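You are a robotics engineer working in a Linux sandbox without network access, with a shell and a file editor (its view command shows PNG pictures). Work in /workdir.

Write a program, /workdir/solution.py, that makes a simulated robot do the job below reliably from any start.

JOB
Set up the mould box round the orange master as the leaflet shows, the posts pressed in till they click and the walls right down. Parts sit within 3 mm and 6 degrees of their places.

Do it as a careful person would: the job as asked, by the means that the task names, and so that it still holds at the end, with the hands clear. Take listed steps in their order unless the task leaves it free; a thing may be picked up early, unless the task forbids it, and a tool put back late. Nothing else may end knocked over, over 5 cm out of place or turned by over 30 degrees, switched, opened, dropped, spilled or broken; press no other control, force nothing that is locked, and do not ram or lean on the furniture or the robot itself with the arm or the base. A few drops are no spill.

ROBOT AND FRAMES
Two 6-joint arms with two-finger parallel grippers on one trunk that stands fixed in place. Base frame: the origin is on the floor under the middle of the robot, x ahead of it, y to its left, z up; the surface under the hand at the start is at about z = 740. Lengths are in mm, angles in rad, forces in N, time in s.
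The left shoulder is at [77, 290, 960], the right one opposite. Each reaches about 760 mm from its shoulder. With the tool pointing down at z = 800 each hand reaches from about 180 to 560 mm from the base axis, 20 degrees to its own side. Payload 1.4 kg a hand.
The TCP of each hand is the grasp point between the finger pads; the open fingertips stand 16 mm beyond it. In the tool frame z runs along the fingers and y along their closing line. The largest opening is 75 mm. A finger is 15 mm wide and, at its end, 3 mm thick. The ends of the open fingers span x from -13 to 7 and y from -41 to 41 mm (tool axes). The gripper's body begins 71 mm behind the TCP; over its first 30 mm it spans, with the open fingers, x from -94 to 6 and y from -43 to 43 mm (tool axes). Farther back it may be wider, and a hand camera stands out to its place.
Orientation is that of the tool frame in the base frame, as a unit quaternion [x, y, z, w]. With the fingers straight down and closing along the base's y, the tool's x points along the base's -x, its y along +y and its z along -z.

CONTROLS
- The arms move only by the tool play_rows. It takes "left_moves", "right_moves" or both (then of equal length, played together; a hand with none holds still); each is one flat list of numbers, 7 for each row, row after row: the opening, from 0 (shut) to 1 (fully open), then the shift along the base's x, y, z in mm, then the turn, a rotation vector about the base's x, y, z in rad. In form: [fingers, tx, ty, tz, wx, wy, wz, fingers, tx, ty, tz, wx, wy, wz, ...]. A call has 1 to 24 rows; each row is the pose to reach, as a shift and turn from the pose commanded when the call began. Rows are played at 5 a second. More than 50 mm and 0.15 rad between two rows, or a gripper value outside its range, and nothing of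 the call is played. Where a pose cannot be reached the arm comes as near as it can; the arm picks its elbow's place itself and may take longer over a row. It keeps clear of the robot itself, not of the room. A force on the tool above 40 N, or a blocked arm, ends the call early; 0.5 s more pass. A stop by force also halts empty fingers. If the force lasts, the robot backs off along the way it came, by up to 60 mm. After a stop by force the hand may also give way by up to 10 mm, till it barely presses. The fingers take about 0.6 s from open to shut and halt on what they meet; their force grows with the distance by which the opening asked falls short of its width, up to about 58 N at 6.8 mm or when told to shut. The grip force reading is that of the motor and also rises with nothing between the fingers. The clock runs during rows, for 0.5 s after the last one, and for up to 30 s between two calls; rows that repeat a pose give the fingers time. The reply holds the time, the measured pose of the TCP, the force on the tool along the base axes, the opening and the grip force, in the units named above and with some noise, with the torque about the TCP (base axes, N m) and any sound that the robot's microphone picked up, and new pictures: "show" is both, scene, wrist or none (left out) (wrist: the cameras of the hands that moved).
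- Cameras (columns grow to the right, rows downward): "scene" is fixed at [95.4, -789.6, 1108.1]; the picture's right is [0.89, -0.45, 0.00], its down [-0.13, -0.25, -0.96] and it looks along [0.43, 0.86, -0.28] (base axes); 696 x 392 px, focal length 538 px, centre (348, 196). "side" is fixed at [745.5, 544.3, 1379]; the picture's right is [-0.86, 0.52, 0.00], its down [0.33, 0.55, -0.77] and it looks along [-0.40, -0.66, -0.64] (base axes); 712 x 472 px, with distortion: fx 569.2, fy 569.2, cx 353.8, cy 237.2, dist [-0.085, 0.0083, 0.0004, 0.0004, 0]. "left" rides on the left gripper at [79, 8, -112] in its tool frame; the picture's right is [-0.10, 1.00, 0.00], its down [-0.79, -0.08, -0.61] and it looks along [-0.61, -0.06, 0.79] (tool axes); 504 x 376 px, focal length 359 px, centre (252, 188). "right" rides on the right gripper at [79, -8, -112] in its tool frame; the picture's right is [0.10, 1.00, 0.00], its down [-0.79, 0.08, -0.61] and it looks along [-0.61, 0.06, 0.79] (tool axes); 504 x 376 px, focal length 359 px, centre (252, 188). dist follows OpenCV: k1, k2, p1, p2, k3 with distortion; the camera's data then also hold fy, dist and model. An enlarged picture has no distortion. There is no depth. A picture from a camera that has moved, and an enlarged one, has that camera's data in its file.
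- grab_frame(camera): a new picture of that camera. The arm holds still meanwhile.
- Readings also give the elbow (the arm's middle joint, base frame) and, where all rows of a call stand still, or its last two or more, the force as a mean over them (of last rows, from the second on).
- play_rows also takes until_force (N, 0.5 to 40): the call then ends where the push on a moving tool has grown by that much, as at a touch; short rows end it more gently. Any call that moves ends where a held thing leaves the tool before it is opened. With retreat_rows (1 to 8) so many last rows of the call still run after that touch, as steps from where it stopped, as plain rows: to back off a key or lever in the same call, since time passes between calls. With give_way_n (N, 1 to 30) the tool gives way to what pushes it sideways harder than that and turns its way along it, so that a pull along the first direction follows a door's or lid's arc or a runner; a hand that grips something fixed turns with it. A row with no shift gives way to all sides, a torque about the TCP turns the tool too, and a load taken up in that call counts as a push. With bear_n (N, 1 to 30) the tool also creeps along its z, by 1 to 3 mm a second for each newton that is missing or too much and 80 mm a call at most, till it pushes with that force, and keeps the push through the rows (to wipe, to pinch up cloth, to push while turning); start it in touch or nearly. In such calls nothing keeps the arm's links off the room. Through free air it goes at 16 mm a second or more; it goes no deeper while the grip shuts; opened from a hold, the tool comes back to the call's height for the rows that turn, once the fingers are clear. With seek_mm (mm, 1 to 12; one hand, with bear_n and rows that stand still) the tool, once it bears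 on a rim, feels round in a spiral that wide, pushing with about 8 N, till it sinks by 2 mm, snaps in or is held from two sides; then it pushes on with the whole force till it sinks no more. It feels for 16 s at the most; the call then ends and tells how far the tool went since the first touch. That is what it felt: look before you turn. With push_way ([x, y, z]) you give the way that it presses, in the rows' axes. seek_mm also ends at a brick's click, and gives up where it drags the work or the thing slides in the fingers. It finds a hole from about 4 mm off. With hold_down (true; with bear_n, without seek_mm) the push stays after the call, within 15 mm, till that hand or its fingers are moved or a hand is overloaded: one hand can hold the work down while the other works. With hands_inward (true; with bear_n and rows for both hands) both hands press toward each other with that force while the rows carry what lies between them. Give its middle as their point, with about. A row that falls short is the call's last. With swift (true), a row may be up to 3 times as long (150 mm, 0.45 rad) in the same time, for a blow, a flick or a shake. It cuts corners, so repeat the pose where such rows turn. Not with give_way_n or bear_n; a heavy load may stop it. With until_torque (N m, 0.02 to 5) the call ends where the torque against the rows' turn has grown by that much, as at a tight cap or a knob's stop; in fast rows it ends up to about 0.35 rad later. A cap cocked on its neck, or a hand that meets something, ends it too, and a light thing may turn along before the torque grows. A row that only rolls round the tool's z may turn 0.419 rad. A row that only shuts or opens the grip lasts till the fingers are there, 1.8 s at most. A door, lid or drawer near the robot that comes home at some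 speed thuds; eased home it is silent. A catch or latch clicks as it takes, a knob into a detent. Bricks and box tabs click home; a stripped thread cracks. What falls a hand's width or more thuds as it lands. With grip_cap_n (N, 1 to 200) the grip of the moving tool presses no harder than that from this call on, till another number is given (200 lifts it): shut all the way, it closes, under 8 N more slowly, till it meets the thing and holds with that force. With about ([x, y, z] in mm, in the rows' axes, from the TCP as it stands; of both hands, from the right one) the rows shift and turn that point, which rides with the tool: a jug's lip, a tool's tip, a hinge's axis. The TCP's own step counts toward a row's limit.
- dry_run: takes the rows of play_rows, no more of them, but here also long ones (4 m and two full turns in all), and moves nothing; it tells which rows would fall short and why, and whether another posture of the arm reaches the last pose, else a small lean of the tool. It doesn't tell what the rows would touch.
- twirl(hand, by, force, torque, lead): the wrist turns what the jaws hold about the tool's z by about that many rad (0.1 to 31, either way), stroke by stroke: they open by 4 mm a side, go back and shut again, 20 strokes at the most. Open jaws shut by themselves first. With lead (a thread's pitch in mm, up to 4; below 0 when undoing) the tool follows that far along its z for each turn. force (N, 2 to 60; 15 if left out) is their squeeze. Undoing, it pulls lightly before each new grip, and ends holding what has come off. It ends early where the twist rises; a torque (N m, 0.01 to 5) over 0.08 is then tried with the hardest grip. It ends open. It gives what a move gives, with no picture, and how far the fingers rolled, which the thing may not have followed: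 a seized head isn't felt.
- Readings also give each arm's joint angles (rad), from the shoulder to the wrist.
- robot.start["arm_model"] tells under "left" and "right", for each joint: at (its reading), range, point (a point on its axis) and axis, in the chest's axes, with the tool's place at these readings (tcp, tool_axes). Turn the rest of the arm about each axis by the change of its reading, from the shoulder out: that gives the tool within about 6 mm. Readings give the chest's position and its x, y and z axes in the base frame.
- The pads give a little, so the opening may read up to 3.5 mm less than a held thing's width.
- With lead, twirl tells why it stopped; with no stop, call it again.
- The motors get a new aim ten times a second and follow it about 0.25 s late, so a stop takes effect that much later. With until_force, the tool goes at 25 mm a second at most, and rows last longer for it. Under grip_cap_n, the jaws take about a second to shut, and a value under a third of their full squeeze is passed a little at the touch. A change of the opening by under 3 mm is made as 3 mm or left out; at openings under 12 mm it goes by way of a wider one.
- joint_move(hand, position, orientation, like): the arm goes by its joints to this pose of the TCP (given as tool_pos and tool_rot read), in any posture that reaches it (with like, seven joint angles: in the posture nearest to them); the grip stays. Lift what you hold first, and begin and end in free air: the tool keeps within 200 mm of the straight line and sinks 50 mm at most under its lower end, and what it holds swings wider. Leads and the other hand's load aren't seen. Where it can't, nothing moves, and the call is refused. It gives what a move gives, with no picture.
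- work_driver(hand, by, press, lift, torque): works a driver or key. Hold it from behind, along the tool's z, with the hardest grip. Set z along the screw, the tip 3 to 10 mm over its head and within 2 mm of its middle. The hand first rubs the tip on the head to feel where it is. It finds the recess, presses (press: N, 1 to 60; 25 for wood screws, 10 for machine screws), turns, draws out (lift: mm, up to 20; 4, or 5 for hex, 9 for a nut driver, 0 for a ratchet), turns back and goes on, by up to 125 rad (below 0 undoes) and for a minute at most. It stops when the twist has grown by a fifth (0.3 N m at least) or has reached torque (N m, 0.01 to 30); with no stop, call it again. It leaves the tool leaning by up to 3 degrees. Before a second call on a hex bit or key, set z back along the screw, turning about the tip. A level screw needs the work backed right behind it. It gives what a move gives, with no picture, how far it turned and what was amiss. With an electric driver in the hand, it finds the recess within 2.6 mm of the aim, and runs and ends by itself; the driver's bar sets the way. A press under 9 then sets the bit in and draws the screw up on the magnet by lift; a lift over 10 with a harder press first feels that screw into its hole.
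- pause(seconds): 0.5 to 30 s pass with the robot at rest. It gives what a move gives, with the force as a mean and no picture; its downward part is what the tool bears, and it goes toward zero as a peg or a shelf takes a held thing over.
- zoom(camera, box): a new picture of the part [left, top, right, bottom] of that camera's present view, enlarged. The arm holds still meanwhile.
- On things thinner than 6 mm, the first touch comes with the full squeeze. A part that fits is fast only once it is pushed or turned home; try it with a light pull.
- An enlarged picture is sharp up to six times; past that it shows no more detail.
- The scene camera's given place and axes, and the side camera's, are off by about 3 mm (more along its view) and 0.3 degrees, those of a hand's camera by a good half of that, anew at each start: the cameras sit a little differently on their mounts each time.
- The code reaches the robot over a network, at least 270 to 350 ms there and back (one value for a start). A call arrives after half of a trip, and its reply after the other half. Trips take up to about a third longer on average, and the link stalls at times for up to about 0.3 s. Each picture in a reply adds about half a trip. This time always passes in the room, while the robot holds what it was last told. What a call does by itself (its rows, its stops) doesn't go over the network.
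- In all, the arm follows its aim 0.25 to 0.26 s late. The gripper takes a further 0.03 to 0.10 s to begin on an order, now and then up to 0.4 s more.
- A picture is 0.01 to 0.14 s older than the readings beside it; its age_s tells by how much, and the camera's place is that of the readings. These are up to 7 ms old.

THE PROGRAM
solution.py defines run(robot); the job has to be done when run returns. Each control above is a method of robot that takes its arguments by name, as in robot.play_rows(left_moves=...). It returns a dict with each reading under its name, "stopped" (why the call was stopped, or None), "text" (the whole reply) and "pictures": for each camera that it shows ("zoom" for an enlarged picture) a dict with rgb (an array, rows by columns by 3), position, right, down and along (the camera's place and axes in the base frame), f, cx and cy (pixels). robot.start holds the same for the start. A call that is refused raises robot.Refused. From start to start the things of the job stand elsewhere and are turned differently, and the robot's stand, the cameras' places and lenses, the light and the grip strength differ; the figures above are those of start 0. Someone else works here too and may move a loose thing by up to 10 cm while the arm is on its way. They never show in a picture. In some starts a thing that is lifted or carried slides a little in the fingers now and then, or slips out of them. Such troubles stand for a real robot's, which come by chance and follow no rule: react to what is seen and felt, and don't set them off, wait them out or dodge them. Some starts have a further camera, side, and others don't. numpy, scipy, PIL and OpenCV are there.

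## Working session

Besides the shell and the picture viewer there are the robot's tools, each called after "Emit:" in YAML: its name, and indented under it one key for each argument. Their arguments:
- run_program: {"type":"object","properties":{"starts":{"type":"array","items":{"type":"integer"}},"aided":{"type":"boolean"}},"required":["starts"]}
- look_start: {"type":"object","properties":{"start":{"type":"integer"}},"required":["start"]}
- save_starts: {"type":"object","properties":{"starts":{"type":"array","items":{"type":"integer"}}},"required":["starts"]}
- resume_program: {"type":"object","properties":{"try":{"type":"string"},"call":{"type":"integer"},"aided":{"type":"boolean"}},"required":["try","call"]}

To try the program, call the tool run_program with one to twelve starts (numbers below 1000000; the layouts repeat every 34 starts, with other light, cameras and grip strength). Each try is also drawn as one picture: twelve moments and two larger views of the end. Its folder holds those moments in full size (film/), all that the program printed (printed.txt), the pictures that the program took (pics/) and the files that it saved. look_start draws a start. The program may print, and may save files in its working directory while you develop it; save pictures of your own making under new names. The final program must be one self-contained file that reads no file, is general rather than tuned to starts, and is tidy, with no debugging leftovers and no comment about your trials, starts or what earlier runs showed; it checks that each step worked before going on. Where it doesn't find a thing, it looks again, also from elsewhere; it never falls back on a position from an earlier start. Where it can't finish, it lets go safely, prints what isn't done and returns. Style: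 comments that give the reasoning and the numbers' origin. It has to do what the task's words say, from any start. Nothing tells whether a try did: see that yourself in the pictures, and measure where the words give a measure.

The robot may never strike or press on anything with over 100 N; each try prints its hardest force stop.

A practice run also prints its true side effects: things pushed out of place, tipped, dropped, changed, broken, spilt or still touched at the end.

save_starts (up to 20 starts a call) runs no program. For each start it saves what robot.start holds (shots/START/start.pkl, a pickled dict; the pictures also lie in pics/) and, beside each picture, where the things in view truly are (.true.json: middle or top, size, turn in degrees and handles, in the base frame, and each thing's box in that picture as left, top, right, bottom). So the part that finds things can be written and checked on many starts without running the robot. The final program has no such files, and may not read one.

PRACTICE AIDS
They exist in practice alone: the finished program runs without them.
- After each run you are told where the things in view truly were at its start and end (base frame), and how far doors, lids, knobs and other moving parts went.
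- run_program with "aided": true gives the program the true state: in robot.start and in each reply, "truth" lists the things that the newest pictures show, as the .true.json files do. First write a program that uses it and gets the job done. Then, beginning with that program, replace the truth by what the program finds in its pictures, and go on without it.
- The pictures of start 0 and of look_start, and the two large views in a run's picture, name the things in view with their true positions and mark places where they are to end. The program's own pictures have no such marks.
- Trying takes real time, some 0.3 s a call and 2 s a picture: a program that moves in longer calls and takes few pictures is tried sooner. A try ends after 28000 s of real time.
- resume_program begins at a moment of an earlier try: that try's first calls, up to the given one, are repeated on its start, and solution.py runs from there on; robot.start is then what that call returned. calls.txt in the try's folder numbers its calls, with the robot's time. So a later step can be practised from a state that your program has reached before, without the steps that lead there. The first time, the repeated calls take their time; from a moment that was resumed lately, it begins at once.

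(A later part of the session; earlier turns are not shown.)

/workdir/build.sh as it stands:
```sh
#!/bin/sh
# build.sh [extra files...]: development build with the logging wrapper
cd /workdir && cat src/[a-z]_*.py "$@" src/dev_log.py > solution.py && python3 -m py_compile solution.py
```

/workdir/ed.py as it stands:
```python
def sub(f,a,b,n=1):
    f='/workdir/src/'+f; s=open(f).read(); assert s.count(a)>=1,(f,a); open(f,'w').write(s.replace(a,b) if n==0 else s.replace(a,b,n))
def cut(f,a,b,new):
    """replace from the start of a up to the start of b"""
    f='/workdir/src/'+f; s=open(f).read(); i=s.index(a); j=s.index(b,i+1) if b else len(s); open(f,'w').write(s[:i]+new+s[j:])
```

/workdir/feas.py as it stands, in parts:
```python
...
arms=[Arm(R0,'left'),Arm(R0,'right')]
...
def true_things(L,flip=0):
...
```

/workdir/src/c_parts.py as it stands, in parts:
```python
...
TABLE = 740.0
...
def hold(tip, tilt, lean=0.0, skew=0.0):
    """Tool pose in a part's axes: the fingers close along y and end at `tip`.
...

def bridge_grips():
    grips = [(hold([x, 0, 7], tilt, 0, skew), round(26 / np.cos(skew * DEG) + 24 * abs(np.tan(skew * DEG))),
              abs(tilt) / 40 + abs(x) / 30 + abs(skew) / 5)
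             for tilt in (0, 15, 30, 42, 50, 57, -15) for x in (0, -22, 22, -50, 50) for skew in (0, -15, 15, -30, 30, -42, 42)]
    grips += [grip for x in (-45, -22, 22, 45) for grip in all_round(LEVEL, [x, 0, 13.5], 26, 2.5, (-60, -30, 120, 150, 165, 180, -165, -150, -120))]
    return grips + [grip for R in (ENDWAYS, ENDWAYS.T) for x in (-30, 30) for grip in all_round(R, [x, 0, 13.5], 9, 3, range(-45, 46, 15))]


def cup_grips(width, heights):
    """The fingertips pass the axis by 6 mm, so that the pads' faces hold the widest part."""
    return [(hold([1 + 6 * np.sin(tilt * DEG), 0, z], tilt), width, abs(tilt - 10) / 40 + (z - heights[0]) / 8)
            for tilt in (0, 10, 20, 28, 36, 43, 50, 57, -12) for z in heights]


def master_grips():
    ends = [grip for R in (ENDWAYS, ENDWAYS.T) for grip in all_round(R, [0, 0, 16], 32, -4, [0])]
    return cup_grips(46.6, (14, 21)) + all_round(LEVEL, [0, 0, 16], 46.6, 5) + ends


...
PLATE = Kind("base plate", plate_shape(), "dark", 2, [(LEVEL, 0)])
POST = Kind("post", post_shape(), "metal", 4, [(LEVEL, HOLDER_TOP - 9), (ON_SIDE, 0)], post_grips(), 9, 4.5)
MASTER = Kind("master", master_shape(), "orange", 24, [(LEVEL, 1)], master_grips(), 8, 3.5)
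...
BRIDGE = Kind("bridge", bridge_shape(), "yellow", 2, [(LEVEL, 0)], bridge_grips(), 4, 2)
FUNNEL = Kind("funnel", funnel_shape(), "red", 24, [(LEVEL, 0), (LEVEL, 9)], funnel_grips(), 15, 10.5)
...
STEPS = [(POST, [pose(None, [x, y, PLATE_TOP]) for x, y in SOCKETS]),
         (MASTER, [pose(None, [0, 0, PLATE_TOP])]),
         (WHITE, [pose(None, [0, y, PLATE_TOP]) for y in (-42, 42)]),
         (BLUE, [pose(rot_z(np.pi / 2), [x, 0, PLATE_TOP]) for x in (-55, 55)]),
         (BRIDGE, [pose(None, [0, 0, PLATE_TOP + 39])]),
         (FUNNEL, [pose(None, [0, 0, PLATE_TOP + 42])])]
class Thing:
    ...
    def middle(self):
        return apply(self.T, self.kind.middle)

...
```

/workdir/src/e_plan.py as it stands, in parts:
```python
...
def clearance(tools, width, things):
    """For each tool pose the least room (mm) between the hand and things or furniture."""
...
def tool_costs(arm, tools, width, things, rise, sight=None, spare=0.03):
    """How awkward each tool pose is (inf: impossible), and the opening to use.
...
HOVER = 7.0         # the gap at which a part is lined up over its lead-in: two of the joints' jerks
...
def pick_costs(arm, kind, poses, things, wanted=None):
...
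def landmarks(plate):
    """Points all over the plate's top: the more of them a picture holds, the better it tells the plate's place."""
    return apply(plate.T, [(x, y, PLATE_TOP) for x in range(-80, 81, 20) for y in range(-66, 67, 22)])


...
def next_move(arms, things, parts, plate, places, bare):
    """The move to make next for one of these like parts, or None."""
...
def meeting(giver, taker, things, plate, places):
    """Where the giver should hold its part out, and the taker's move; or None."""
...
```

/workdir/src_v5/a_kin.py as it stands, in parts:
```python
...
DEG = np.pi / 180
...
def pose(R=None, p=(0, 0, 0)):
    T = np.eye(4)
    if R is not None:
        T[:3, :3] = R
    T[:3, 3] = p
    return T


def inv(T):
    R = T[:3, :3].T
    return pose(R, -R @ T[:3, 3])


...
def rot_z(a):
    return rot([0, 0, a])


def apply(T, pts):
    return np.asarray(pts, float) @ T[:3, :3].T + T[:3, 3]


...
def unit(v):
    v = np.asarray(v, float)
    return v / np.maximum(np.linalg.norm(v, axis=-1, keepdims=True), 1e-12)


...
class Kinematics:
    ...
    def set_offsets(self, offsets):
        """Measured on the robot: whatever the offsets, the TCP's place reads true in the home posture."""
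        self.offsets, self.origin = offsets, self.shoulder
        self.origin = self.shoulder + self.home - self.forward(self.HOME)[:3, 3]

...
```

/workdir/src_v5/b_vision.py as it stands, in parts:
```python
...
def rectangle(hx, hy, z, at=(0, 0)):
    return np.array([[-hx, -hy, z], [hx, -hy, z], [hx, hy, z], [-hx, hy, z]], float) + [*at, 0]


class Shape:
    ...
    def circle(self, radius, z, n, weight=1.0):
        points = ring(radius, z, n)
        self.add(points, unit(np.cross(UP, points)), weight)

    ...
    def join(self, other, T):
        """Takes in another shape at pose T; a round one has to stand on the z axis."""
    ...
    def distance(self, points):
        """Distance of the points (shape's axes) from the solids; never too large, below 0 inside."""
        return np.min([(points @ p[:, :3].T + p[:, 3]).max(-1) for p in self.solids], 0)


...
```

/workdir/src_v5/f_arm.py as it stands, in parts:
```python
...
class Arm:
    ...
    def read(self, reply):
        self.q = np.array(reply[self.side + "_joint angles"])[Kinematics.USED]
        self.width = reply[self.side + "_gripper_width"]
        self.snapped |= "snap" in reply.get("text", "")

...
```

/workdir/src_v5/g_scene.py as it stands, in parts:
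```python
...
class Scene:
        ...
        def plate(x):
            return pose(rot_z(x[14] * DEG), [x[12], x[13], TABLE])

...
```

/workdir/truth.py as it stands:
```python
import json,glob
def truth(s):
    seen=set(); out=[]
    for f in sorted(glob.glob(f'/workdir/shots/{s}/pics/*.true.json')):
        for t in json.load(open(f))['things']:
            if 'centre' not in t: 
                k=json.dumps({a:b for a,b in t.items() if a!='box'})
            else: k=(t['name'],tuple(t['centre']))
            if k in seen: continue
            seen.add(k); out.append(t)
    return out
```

```bash
cd /workdir && export OMP_NUM_THREADS=1 OPENBLAS_NUM_THREADS=1; cat > t45.py <<'EOF'
from feas import *
C={'dark':(0,0,0),'metal':(128,128,128),'orange':(0,140,255),'white':(200,200,0),'blue':(255,0,0),'yellow':(0,200,220),'red':(0,0,255),'brown':(40,80,140)}
im=np.full((5*190,7*225,3),255,np.uint8)
for s in range(34):
    o=np.array([s%7*225,s//7*190])
    cv2.rectangle(im,tuple(o),tuple(o+[225,190]),(200,200,200)); cv2.putText(im,str(s),tuple(o+[4,14]),0,0.45,(0,0,0))
    for t in true_things(truth(s)):
        P=apply(t.T,t.kind.corners)[:,:2]; P=P[ConvexHull(P).vertices]
        cv2.polylines(im,[np.round((o+np.c_[540-P[:,1],820-P[:,0]]/4)*16).astype(np.int32)],True,C[t.kind.colour],1,cv2.LINE_AA,4)
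    for y in (300,-300): cv2.circle(im,tuple((o+np.array([540-y,820-60])//4).tolist()),3,(0,150,0),-1)
cv2.imwrite('pics/lay.png',im)
EOF
python3 t45.py
```

```text
(no output)
```

View /workdir/pics/lay.png

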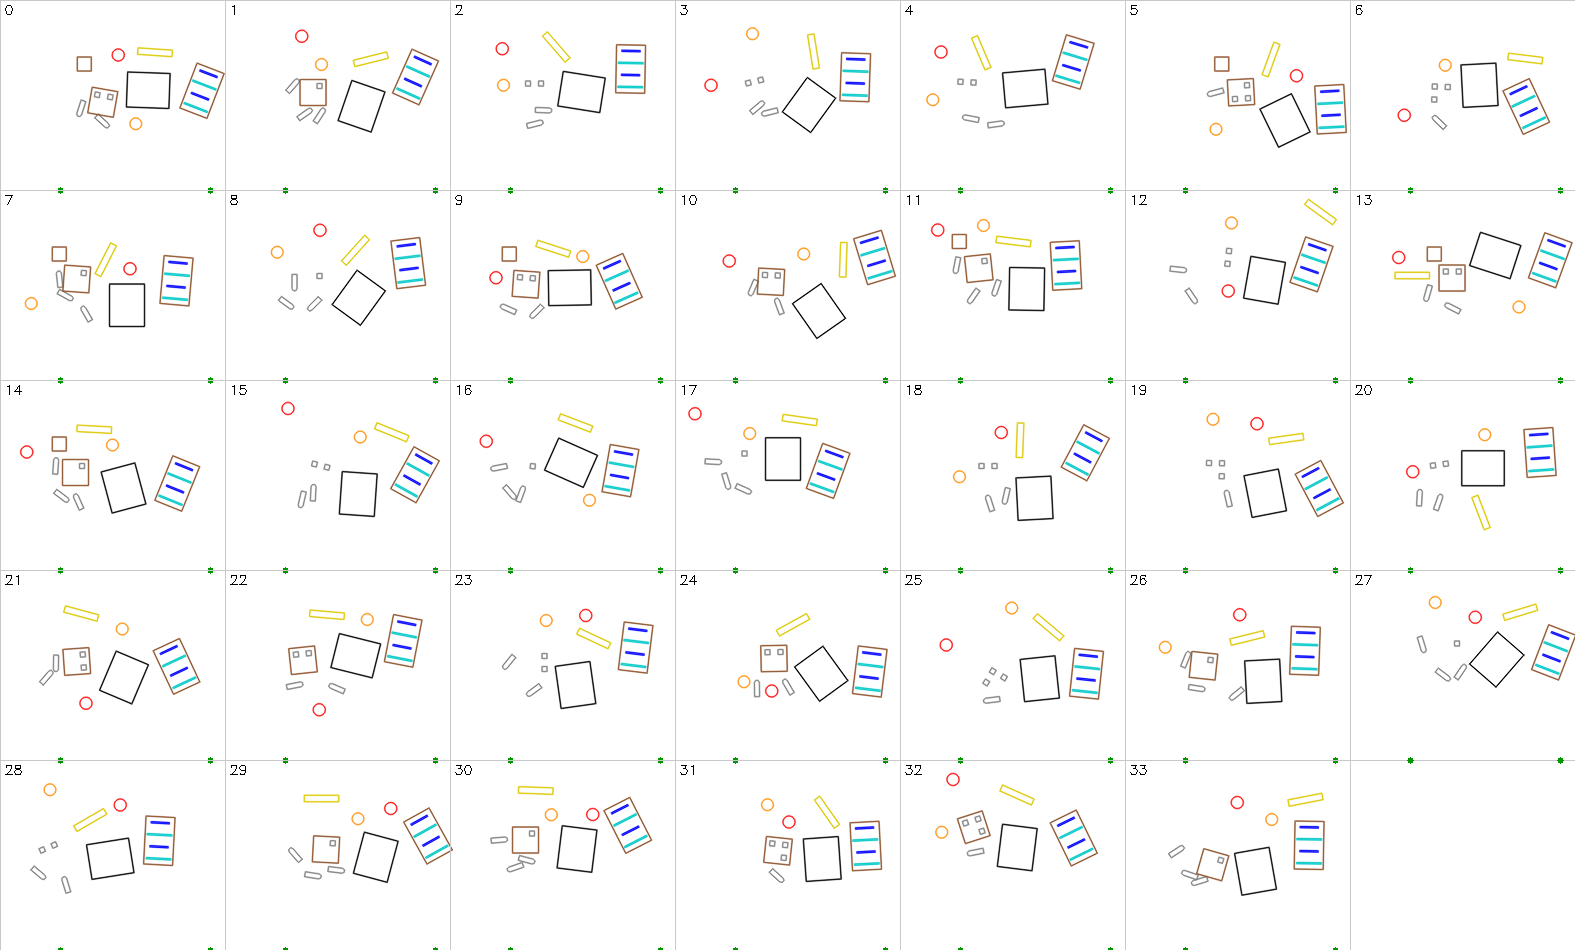

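```bash
cd /workdir && export OMP_NUM_THREADS=1 OPENBLAS_NUM_THREADS=1; cat > feas3.py <<'EOF'
# planner Monte-Carlo: perturbed layouts, random joint offsets
from feas import *
from multiprocessing import Pool
SH=float(os.environ.get('SH',15))
def variant(seed):
    s=seed%34; rng=np.random.default_rng(seed)
    for a in arms: a.true.set_offsets(rng.normal(size=6)*[0.6,0.4,0.5,1.5,1.5,2.5]*DEG); a.held=None
    things=true_things(truth(s),seed//34%2); plate=[t for t in things if t.kind is PLATE][0]
    G=pose(None,plate.T[:3,3]+[*rng.uniform(-SH,SH,2),0])@pose(rot_z(rng.uniform(-1,1)*SH/3*DEG))@pose(None,-plate.T[:3,3])
    for t in things: t.T=G@t.T
    for t in things:
        if t.kind in (PLATE,BRIDGE) or t.kind is POST and t.lying:
            for _ in range(10):
                m=t.middle; T=pose(None,m)@pose(rot_z(rng.uniform(-1,1)*SH*2*DEG))@pose(None,-m)@t.T
                if all(o.kind.bulk.distance(apply(inv(o.T),apply(T,t.kind.shape.points))).min()>8 for o in things if o is not t): t.T=T; break
    for a in arms: a.far=max([625]+[apply(t.T,t.kind.corners)[:,0].max() for t in things])
    return things,plate
def one(seed):
    t0=time.time(); things,plate=variant(seed); msg=[]
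    for kind,places in STEPS:
        places=list(places)
        for it in range(12):
            parts=[t for t in things if t.kind is kind and not t.home]; parts=[t for t in parts if t.place is not None] or parts
            if not places or not parts: break
            m=next_move(arms,things,parts,plate,np.array(places),lambda s,r:True)
            if m is None or m.goal is None:
                p=parts[0] if m is None else m.thing; tag='%s(%.0f,%.0f)'%(kind.name[:3],*p.middle[:2])
                if m is None: msg.append(tag+':NONE')
                else:
                    n=0; g=m.arm; c=np.inf
                    while n<5:
                        g.held,g.in_hand,g.width=p,inv(m.settled),m.width-1
                        cs=[tool_costs(g,plate.T@pl@kind.turns@inv(g.in_hand),m.width,[t for t in things if t is not p],kind.entry+HOVER,landmarks(plate))[0].min() for pl in places]; c=min(cs)
                        if c<30: break
                        o=meeting(g,arms[g is arms[0]],things,plate,np.array(places)); g.held=None
                        if o is None: break
                        m=o[1]; g=m.arm; n+=1
                    g.held=None; msg.append(tag+':PASS%d:%.0f'%(n,c)); places.insert(len(places),places.pop(int(np.argmin(cs))))
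                p.home=True; p.place=places.pop(); p.T=plate.T@p.place; continue
            if m.cost>20: msg.append(kind.name[:3]+('L' if m.thing.T[2,2]<.5 else '')+('>' if m.place is None else ':')+'%.0f'%m.cost)
            ly=m.thing.lying; m.thing.T=m.goal; m.thing.place=m.place
            if m.place is not None and not ly: m.thing.home=True; places=[p for p in places if not np.allclose(p,m.place)]
        else: msg.append(kind.name+':LOOP')
    return '%d/%d %s'%(seed,seed%34,' '.join(msg)) if msg else ''
if __name__=='__main__':
    a=[int(x) for x in sys.argv[1:]]
    with Pool(2) as p:
        for r in p.imap(one,range(*a) if len(a)==2 else a):
            if r: print(r,flush=True)
EOF
time python3 feas3.py 0 68
```

```text
16/16 blu:22 bri(664,59):NONE
17/17 blu(524,-86):PASS3:20 bri(671,41):NONE
27/27 whi(518,-270):PASS1:2 bri>24
30/30 blu(636,-141):PASS1:25 bri(713,195):NONE
32/32 bri(685,83):NONE
34/0 whi:20
36/2 blu:28
47/13 blu:23
64/30 blu:21
66/32 bri(689,60):NONE fun(758,314):NONE
67/33 bri:23
real	6m52.788s
user	12m57.531s
sys	0m15.891s
```

```bash
cd /workdir && export OMP_NUM_THREADS=1 OPENBLAS_NUM_THREADS=1; cat > t46.py <<'EOF'
from feas import *
L=pickle.load(open('leaf.pkl','rb'))
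rows=[]
for s in range(34):
    th=true_things(truth(s)); r=[s]
    for k in (BRIDGE,MASTER,FUNNEL,PLATE):
        t=[t for t in th if t.kind is k][0]; d=[t.middle[:2]-[60,y] for y in (300,-300)]; v=min(d,key=np.linalg.norm)
        r+=[np.linalg.norm(v)]
        if k is BRIDGE: r+=[np.degrees(np.arccos(abs(unit(v)@t.T[:2,0]))),*t.middle[:2]]
    rows.append(r)
for r in sorted(rows,key=lambda r:-r[1])[:16]: print('%d bridge d%.0f ang%.0f (%.0f,%.0f) master %.0f funnel %.0f plate %.0f'%tuple(r), L[r[0]][:2,3].round() if L.get(r[0]) is not None else None)
print(np.sort([r[5] for r in rows]).round()[-8:],np.sort([r[6] for r in rows]).round()[-8:],np.sort([r[7] for r in rows]).round()[-8:])
a=arms[0]
for tilt in (40,50,55,60,65,70):
    best=max(d for d in range(500,800,2) if a.solve(pose(None,[60,300,TABLE])@hold(np.array([d,0,5.]),-tilt)@np.eye(4))[1][0]>0.03) if 0 else None
    for sg in (1,-1):
        ds=[d for d in range(500,800,2) if a.solve(pose(rot_z(np.pi*(sg<0)),[60+d,300,TABLE])@hold(np.array([0,0,5.]),tilt*sg*-1))[1][0]>0.03]
        T=pose(rot_z(np.pi*(sg<0)),[660,300,TABLE])@hold(np.array([0,0,5.]),tilt*sg*-1)
        print(tilt,sg,max(ds,default=None),T[:3,2],T[:3,0],clearance(T[None],0,[]))
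EOF
python3 t46.py
```

```text
12 bridge d677 ang49 (734,-240) master 656 funnel 397 plate 491 [850.  86.]
32 bridge d662 ang86 (682,74) master 479 funnel 685 plate 470 [904.   1.]
17 bridge d655 ang75 (662,43) master 551 funnel 648 plate 485 [856. 103.]
30 bridge d648 ang83 (700,199) master 567 funnel 608 plate 485 [860.  25.]
16 bridge d645 ang87 (650,40) master 400 funnel 526 plate 494 [811.  73.]
3 bridge d626 ang18 (616,-12) master 631 funnel 432 plate 451 [832. -37.]
29 bridge d625 ang77 (668,156) master 602 funnel 596 plate 443 None
33 bridge d615 ang90 (663,-180) master 583 funnel 627 plate 423 [ 817. -105.]
27 bridge d614 ang88 (653,-139) master 640 funnel 629 plate 478 [850.  -9.]
22 bridge d606 ang79 (643,134) master 627 funnel 244 plate 505 [804.  46.]
2 bridge d602 ang59 (634,117) master 422 funnel 568 plate 486 [813.  -3.]
31 bridge d600 ang12 (613,-66) master 597 funnel 557 plate 445 [805. -15.]
0 bridge d596 ang64 (613,-78) master 401 funnel 589 plate 472 [803. -37.]
11 bridge d595 ang76 (616,88) master 627 funnel 609 plate 452 [834.  88.]
21 bridge d594 ang83 (648,217) master 581 funnel 251 plate 418 [810.  66.]
8 bridge d591 ang14 (581,20) master 514 funnel 617 plate 442 [818. -48.]
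[619. 627. 627. 631. 640. 644. 644. 656.] [627. 629. 629. 648. 648. 653. 653. 685.] [485. 486. 491. 494. 501. 503. 505. 564.]
40 1 None [-0.64  0.   -0.77] [-0.77  0.    0.64] [-10.18]
40 -1 None [-0.64  0.   -0.77] [ 0.77 -0.   -0.64] [1.23]
50 1 None [-0.77  0.   -0.64] [-0.64  0.    0.77] [-29.65]
50 -1 None [-0.77  0.   -0.64] [ 0.64 -0.   -0.77] [0.55]
55 1 None [-0.82  0.   -0.57] [-0.57  0.    0.82] [-39.08]
55 -1 None [-0.82  0.   -0.57] [ 0.57 -0.   -0.82] [-11.18]
60 1 None [-0.87  0.   -0.5 ] [-0.5   0.    0.87] [-48.19]
60 -1 None [-0.87  0.   -0.5 ] [ 0.5  -0.   -0.87] [-24.97]
65 1 None [-0.91  0.   -0.42] [-0.42  0.    0.91] [-56.93]
65 -1 None [-0.91  0.   -0.42] [ 0.42 -0.   -0.91] [-38.56]
70 1 None [-0.94  0.   -0.34] [-0.34  0.    0.94] [-65.23]
70 -1 None [-0.94  0.   -0.34] [ 0.34 -0.   -0.94] [-51.84]
```

```bash
cd /workdir && export OMP_NUM_THREADS=1 OPENBLAS_NUM_THREADS=1; cat > t47.py <<'EOF'
from feas import *
import re
cal={}
for f in sorted(glob.glob('runs/01[6-9]*/printed.txt')+glob.glob('runs/02*/printed.txt')):
    for l in open(f):
        if l.startswith('cal '):
            v=[float(x) for x in re.findall(r'-?\d+\.\d*',l[l.index('['):])]
            if len(v)==12: cal[f.split('start')[1].split('/')[0]]=np.array(v).reshape(2,6)
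C=np.array(list(cal.values())); pickle.dump(C,open('offs.pkl','wb'))
print(len(C),C.mean(0),C.std(0),sep='\n')
def built(s,upto):
    things=true_things(truth(s)); plate=[t for t in things if t.kind is PLATE][0]
    for kind,places in STEPS[:upto]:
        for t,p in zip([t for t in things if t.kind is kind],places): t.T=plate.T@p; t.place=p; t.home=True
    return things,plate
if __name__=='__main__':
  for s,kind,upto in [(s,BRIDGE,4) for s in (32,17,30,16,12,29,33,27)]+[(32,FUNNEL,5),(12,MASTER,1)]:
    things,plate=built(s,upto); b=[t for t in things if t.kind is kind][0]; out=[]
    for a in arms: a.far=max([625]+[apply(t.T,t.kind.corners)[:,0].max() for t in things])
    for c in C:
        for a,o in zip(arms,c): a.true.set_offsets(o*DEG)
        out.append(min(pick_costs(a,kind,[b.T],[t for t in things if t is not b])[0].min() for a in arms))
    print(s,kind.name,'none %d of %d'%(np.isinf(out).sum(),len(out)),np.percentile(np.minimum(out,99),[10,50,90]))
EOF
time python3 t47.py
```

```text
31
[[-0.02  0.08 -0.26 -0.01  0.4   0.48]
 [-0.02  0.24 -0.22  0.6   0.16 -1.16]]
[[0.43 0.29 0.33 1.82 1.5  2.38]
 [0.48 0.4  0.33 1.82 1.29 2.17]]
32 bridge none 5 of 31 [14.57 14.89 99.  ]
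17 bridge none 0 of 31 [22.32 22.61 23.42]
30 bridge none 12 of 31 [14.71 17.62 99.  ]
16 bridge none 0 of 31 [13.39 16.1  19.11]
12 bridge none 0 of 31 [ 7.92 16.66 17.67]
29 bridge none 0 of 31 [11.78 12.24 14.52]
33 bridge none 0 of 31 [12.16 13.51 13.68]
27 bridge none 5 of 31 [12.52 13.84 99.  ]
32 funnel none 1 of 31 [2.05 2.21 2.85]
12 master none 0 of 31 [1.71 1.77 1.89]
real	0m5.685s
user	0m5.560s
sys	0m0.071s
```

```bash
cd /workdir && export OMP_NUM_THREADS=1 OPENBLAS_NUM_THREADS=1; cat > t48.py <<'EOF'
from feas import *
a=arms[0]
def reach(H,opening,ang=90):
    ds=np.arange(560,740,2.0); best=(0,)
    for turn in BRIDGE.turns:
        tools=np.array([pose(rot_z(ang*DEG),[60+d,300,TABLE])@turn@H for d in ds])
        q,m=a.solve(tools); up=tools.copy(); up[:,2,3]+=16; m=np.minimum(m,a.solve(up)[1])
        ok=(m>0.03)&(np.abs(q[:,4]-np.pi/2)<1.1)
        if ok.any():
            i=np.flatnonzero(ok)[-1]; best=max(best,(ds[i],round(clearance(tools[i:i+1],opening,[])[0],1),round(q[i,4]-np.pi/2,2)))
    return best
for skew in (30,42,50):
  for lean in (0,8,16):
    out=[]
    for tilt in (-30,30,42,50,54):
        r=max(reach(hold([x,0,7+lean*.4],tilt,lean*sl,skew*sg),min(75,round(26/np.cos(skew*DEG)+24*np.tan(skew*DEG))+8)) for sg in(1,-1) for sl in (1,-1) for x in (0,-50,50))
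        out.append((tilt,*[float(v) for v in r]))
    print(skew,lean,out)
for tilt in (-36,-33,-30,45,48,50,52,54): print(tilt,[[float(v) for v in max(reach(hold([0,0,z],tilt,0,sk),0) for sk in (90,-90))] for z in (10,18)])
EOF
python3 t48.py
```

```text
30 0 [(-30, 588.0, 3.3, 0.5), (30, 566.0, 3.3, 0.45), (42, 594.0, 2.3, 0.64), (50, 610.0, 1.8, 0.77), (54, 618.0, -6.4, 0.83)]
30 8 [(-30, 618.0, 2.5, 0.45), (30, 596.0, 2.5, 0.37), (42, 622.0, 1.6, 0.57), (50, 636.0, 1.1, 0.71), (54, 642.0, -6.2, 0.77)]
30 16 [(-30, 652.0, 1.9, 0.36), (30, 626.0, 1.9, 0.29), (42, 648.0, 1.0, 0.5), (50, 660.0, 0.5, 0.64), (54, 666.0, -5.7, 0.71)]
42 0 [(-30, 0.0), (30, 582.0, 3.1, 0.37), (42, 618.0, 2.1, 0.54), (50, 640.0, 1.6, 0.64), (54, 650.0, -6.4, 0.69)]
42 8 [(-30, 0.0), (30, 606.0, 1.4, 0.31), (42, 642.0, 0.5, 0.44), (50, 662.0, -0.0, 0.56), (54, 670.0, -6.2, 0.61)]
42 16 [(-30, 0.0), (30, 632.0, -0.1, 0.22), (42, 664.0, -1.0, 0.35), (50, 682.0, -1.5, 0.47), (54, 688.0, -5.7, 0.53)]
50 0 [(-30, 0.0), (30, 590.0, 2.9, 0.32), (42, 632.0, 2.0, 0.45), (50, 656.0, 1.4, 0.54), (54, 668.0, -6.4, 0.58)]
50 8 [(-30, 0.0), (30, 612.0, 0.6, 0.2), (42, 650.0, -0.4, 0.35), (50, 674.0, -0.9, 0.45), (54, 684.0, -6.2, 0.49)]
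50 16 [(-30, 0.0), (30, 632.0, -1.6, 0.14), (42, 668.0, -2.5, 0.3), (50, 690.0, -3.0, 0.35), (54, 698.0, -5.7, 0.41)]
-36 [[0.0], [0.0]]
-33 [[0.0], [0.0]]
-30 [[0.0], [0.0]]
45 [[672.0, 5.9, 0.0], [672.0, 10.0, 0.0]]
48 [[684.0, 5.7, 0.0], [682.0, 10.0, 0.0]]
50 [[690.0, 5.6, 0.0], [690.0, 10.0, 0.0]]
52 [[696.0, 2.1, 0.0], [698.0, 10.0, 0.0]]
54 [[704.0, -3.4, 0.0], [704.0, 4.6, 0.0]]
```

```bash
cd /workdir && export OMP_NUM_THREADS=1 OPENBLAS_NUM_THREADS=1; cat > t49.py <<'EOF'
from feas import *
a=arms[0]
for sg in (1,-1):
  for sl in (1,-1): print(sg,sl,hold([0,0,7],50,10*sl,42*sg)[:3,2])
def reach(kind,H,opening):
    ds=np.arange(600,760,2.0); best=(0,)
    for turn in kind.turns:
        tools=np.array([pose(None,[60+d,300,TABLE])@turn@H for d in ds])
        q,m=a.solve(tools); up=tools.copy(); up[:,2,3]+=16; m=np.minimum(m,a.solve(up)[1])
        ok=(m>0.03)&(np.abs(q[:,4]-np.pi/2)<1.1)
        if ok.any():
            i=np.flatnonzero(ok)[-1]; best=max(best,(float(ds[i]),float(round(clearance(tools[i:i+1],opening,[])[0],1))))
    return best
for k,w,hs in ((FUNNEL,48,(29,34,38)),(MASTER,46.6,(14,21,25))):
  for z in hs: print(k.name,z,[(t,reach(k,hold([1+6*np.sin(t*DEG),0,z],t),66)) for t in (43,50,53,57,60,63)])
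print(hold([1+6*np.sin(50*DEG),0,30],50)[:3])
EOF
python3 t49.py
```

```text
1 1 [ 0.49  0.6  -0.63]
1 -1 [ 0.64  0.43 -0.63]
-1 1 [ 0.64 -0.43 -0.63]
-1 -1 [ 0.49 -0.6  -0.63]
funnel 29 [(43, (658.0, 10.0)), (50, (684.0, 10.0)), (53, (694.0, 10.0)), (57, (708.0, 7.3)), (60, (716.0, -1.0)), (63, (724.0, -9.2))]
funnel 34 [(43, (658.0, 10.0)), (50, (684.0, 10.0)), (53, (694.0, 10.0)), (57, (708.0, 10.0)), (60, (716.0, 4.0)), (63, (724.0, -4.2))]
funnel 38 [(43, (658.0, 10.0)), (50, (684.0, 10.0)), (53, (694.0, 10.0)), (57, (708.0, 10.0)), (60, (716.0, 8.0)), (63, (724.0, -0.2))]
master 14 [(43, (658.0, 9.0)), (50, (684.0, 8.6)), (53, (694.0, 3.4)), (57, (706.0, -7.7)), (60, (714.0, -16.0)), (63, (722.0, -24.2))]
master 21 [(43, (658.0, 10.0)), (50, (684.0, 10.0)), (53, (694.0, 10.0)), (57, (706.0, -0.7)), (60, (716.0, -9.0)), (63, (722.0, -17.2))]
master 25 [(43, (658.0, 10.0)), (50, (684.0, 10.0)), (53, (694.0, 10.0)), (57, (708.0, 3.3)), (60, (716.0, -5.0)), (63, (724.0, -13.2))]
[[-0.64  0.    0.77 -6.02]
 [ 0.    1.    0.    0.  ]
 [-0.77  0.   -0.64 41.05]]
```

```bash
cd /workdir && export OMP_NUM_THREADS=1 OPENBLAS_NUM_THREADS=1; cat > /tmp/e1.py <<'EOF'
from ed import *
cut('c_parts.py','def bridge_grips():','    grips += [grip for x in (-45, -22','''def bridge_grips():
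    # Far out and crosswise, it is only reached by a hand that is set askew on it, and that leans outward as well.
    grips = [(hold([x, 0, z], tilt, lean * np.sign(skew), skew), round(26 / np.cos(skew * DEG) + 24 * abs(np.tan(skew * DEG))),
              abs(tilt) / 40 + abs(x) / 30 + abs(skew) / 5 + (lean + z - 7) / 3)
             for tilt, z in ((0, 7), (15, 7), (30, 7), (42, 7), (49, 7), (-15, 7), (36, 11.5), (45, 11.5), (53, 11.5))
             for x in (0, -22, 22, -50, 50) for skew in (0, -15, 15, -30, 30, -40, 40, -48, 48)
             for lean in ((0, 5, 10) if skew and z > 10 else (0,))]
''')
sub('c_parts.py','(0, 10, 20, 28, 36, 43, 50, 57, -12)','(0, 10, 20, 28, 36, 43, 49, 54, 58, 61, -12)')
sub('c_parts.py','cup_grips(46.6, (14, 21))','cup_grips(46.6, (14, 20, 26))')
EOF
python3 - <<'EOF'
import sys; sys.path.insert(0,'/workdir'); exec(open('/tmp/e1.py').read())
EOF
time python3 t47.py; time python3 feas3.py 16 17 30 32 66 27 12 29
```

```text
31
[[-0.02  0.08 -0.26 -0.01  0.4   0.48]
 [-0.02  0.24 -0.22  0.6   0.16 -1.16]]
[[0.43 0.29 0.33 1.82 1.5  2.38]
 [0.48 0.4  0.33 1.82 1.29 2.17]]
32 bridge none 0 of 31 [14.03 14.6  18.39]
17 bridge none 0 of 31 [13.53 14.77 22.11]
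30 bridge none 0 of 31 [14.66 15.98 26.24]
16 bridge none 0 of 31 [ 8.14 14.51 16.44]
12 bridge none 0 of 31 [ 8.09 12.49 19.18]
29 bridge none 0 of 31 [11.73 12.52 14.04]
33 bridge none 0 of 31 [12.24 12.87 13.42]
27 bridge none 0 of 31 [12.3  13.46 14.12]
32 funnel none 0 of 31 [1.95 2.47 2.89]
12 master none 0 of 31 [1.7  1.77 1.93]
16/16 blu:22 bri>23
17/17 blu(524,-86):PASS3:20 bri>25
30/30 blu(636,-141):PASS1:25 bri:26
32/32 bri>27
27/27 whi(518,-270):PASS1:2
real	0m22.936s
user	0m22.801s
sys	0m0.092s

real	1m6.741s
user	2m8.029s
sys	0m2.516s
```

```bash
cd /workdir && cat > exp12.py <<'EOF'
WALL_LIMIT = 2600
MISHAPS = 8
# favour the leaning bridge holds, to practise them
BRIDGE.costs = BRIDGE.costs - 7.0 * (np.abs(BRIDGE.holds[:, 2, 1]) > 0.15) * ~BRIDGE.square
EOF
./build.sh exp12.py
```

```text
(no output)
```

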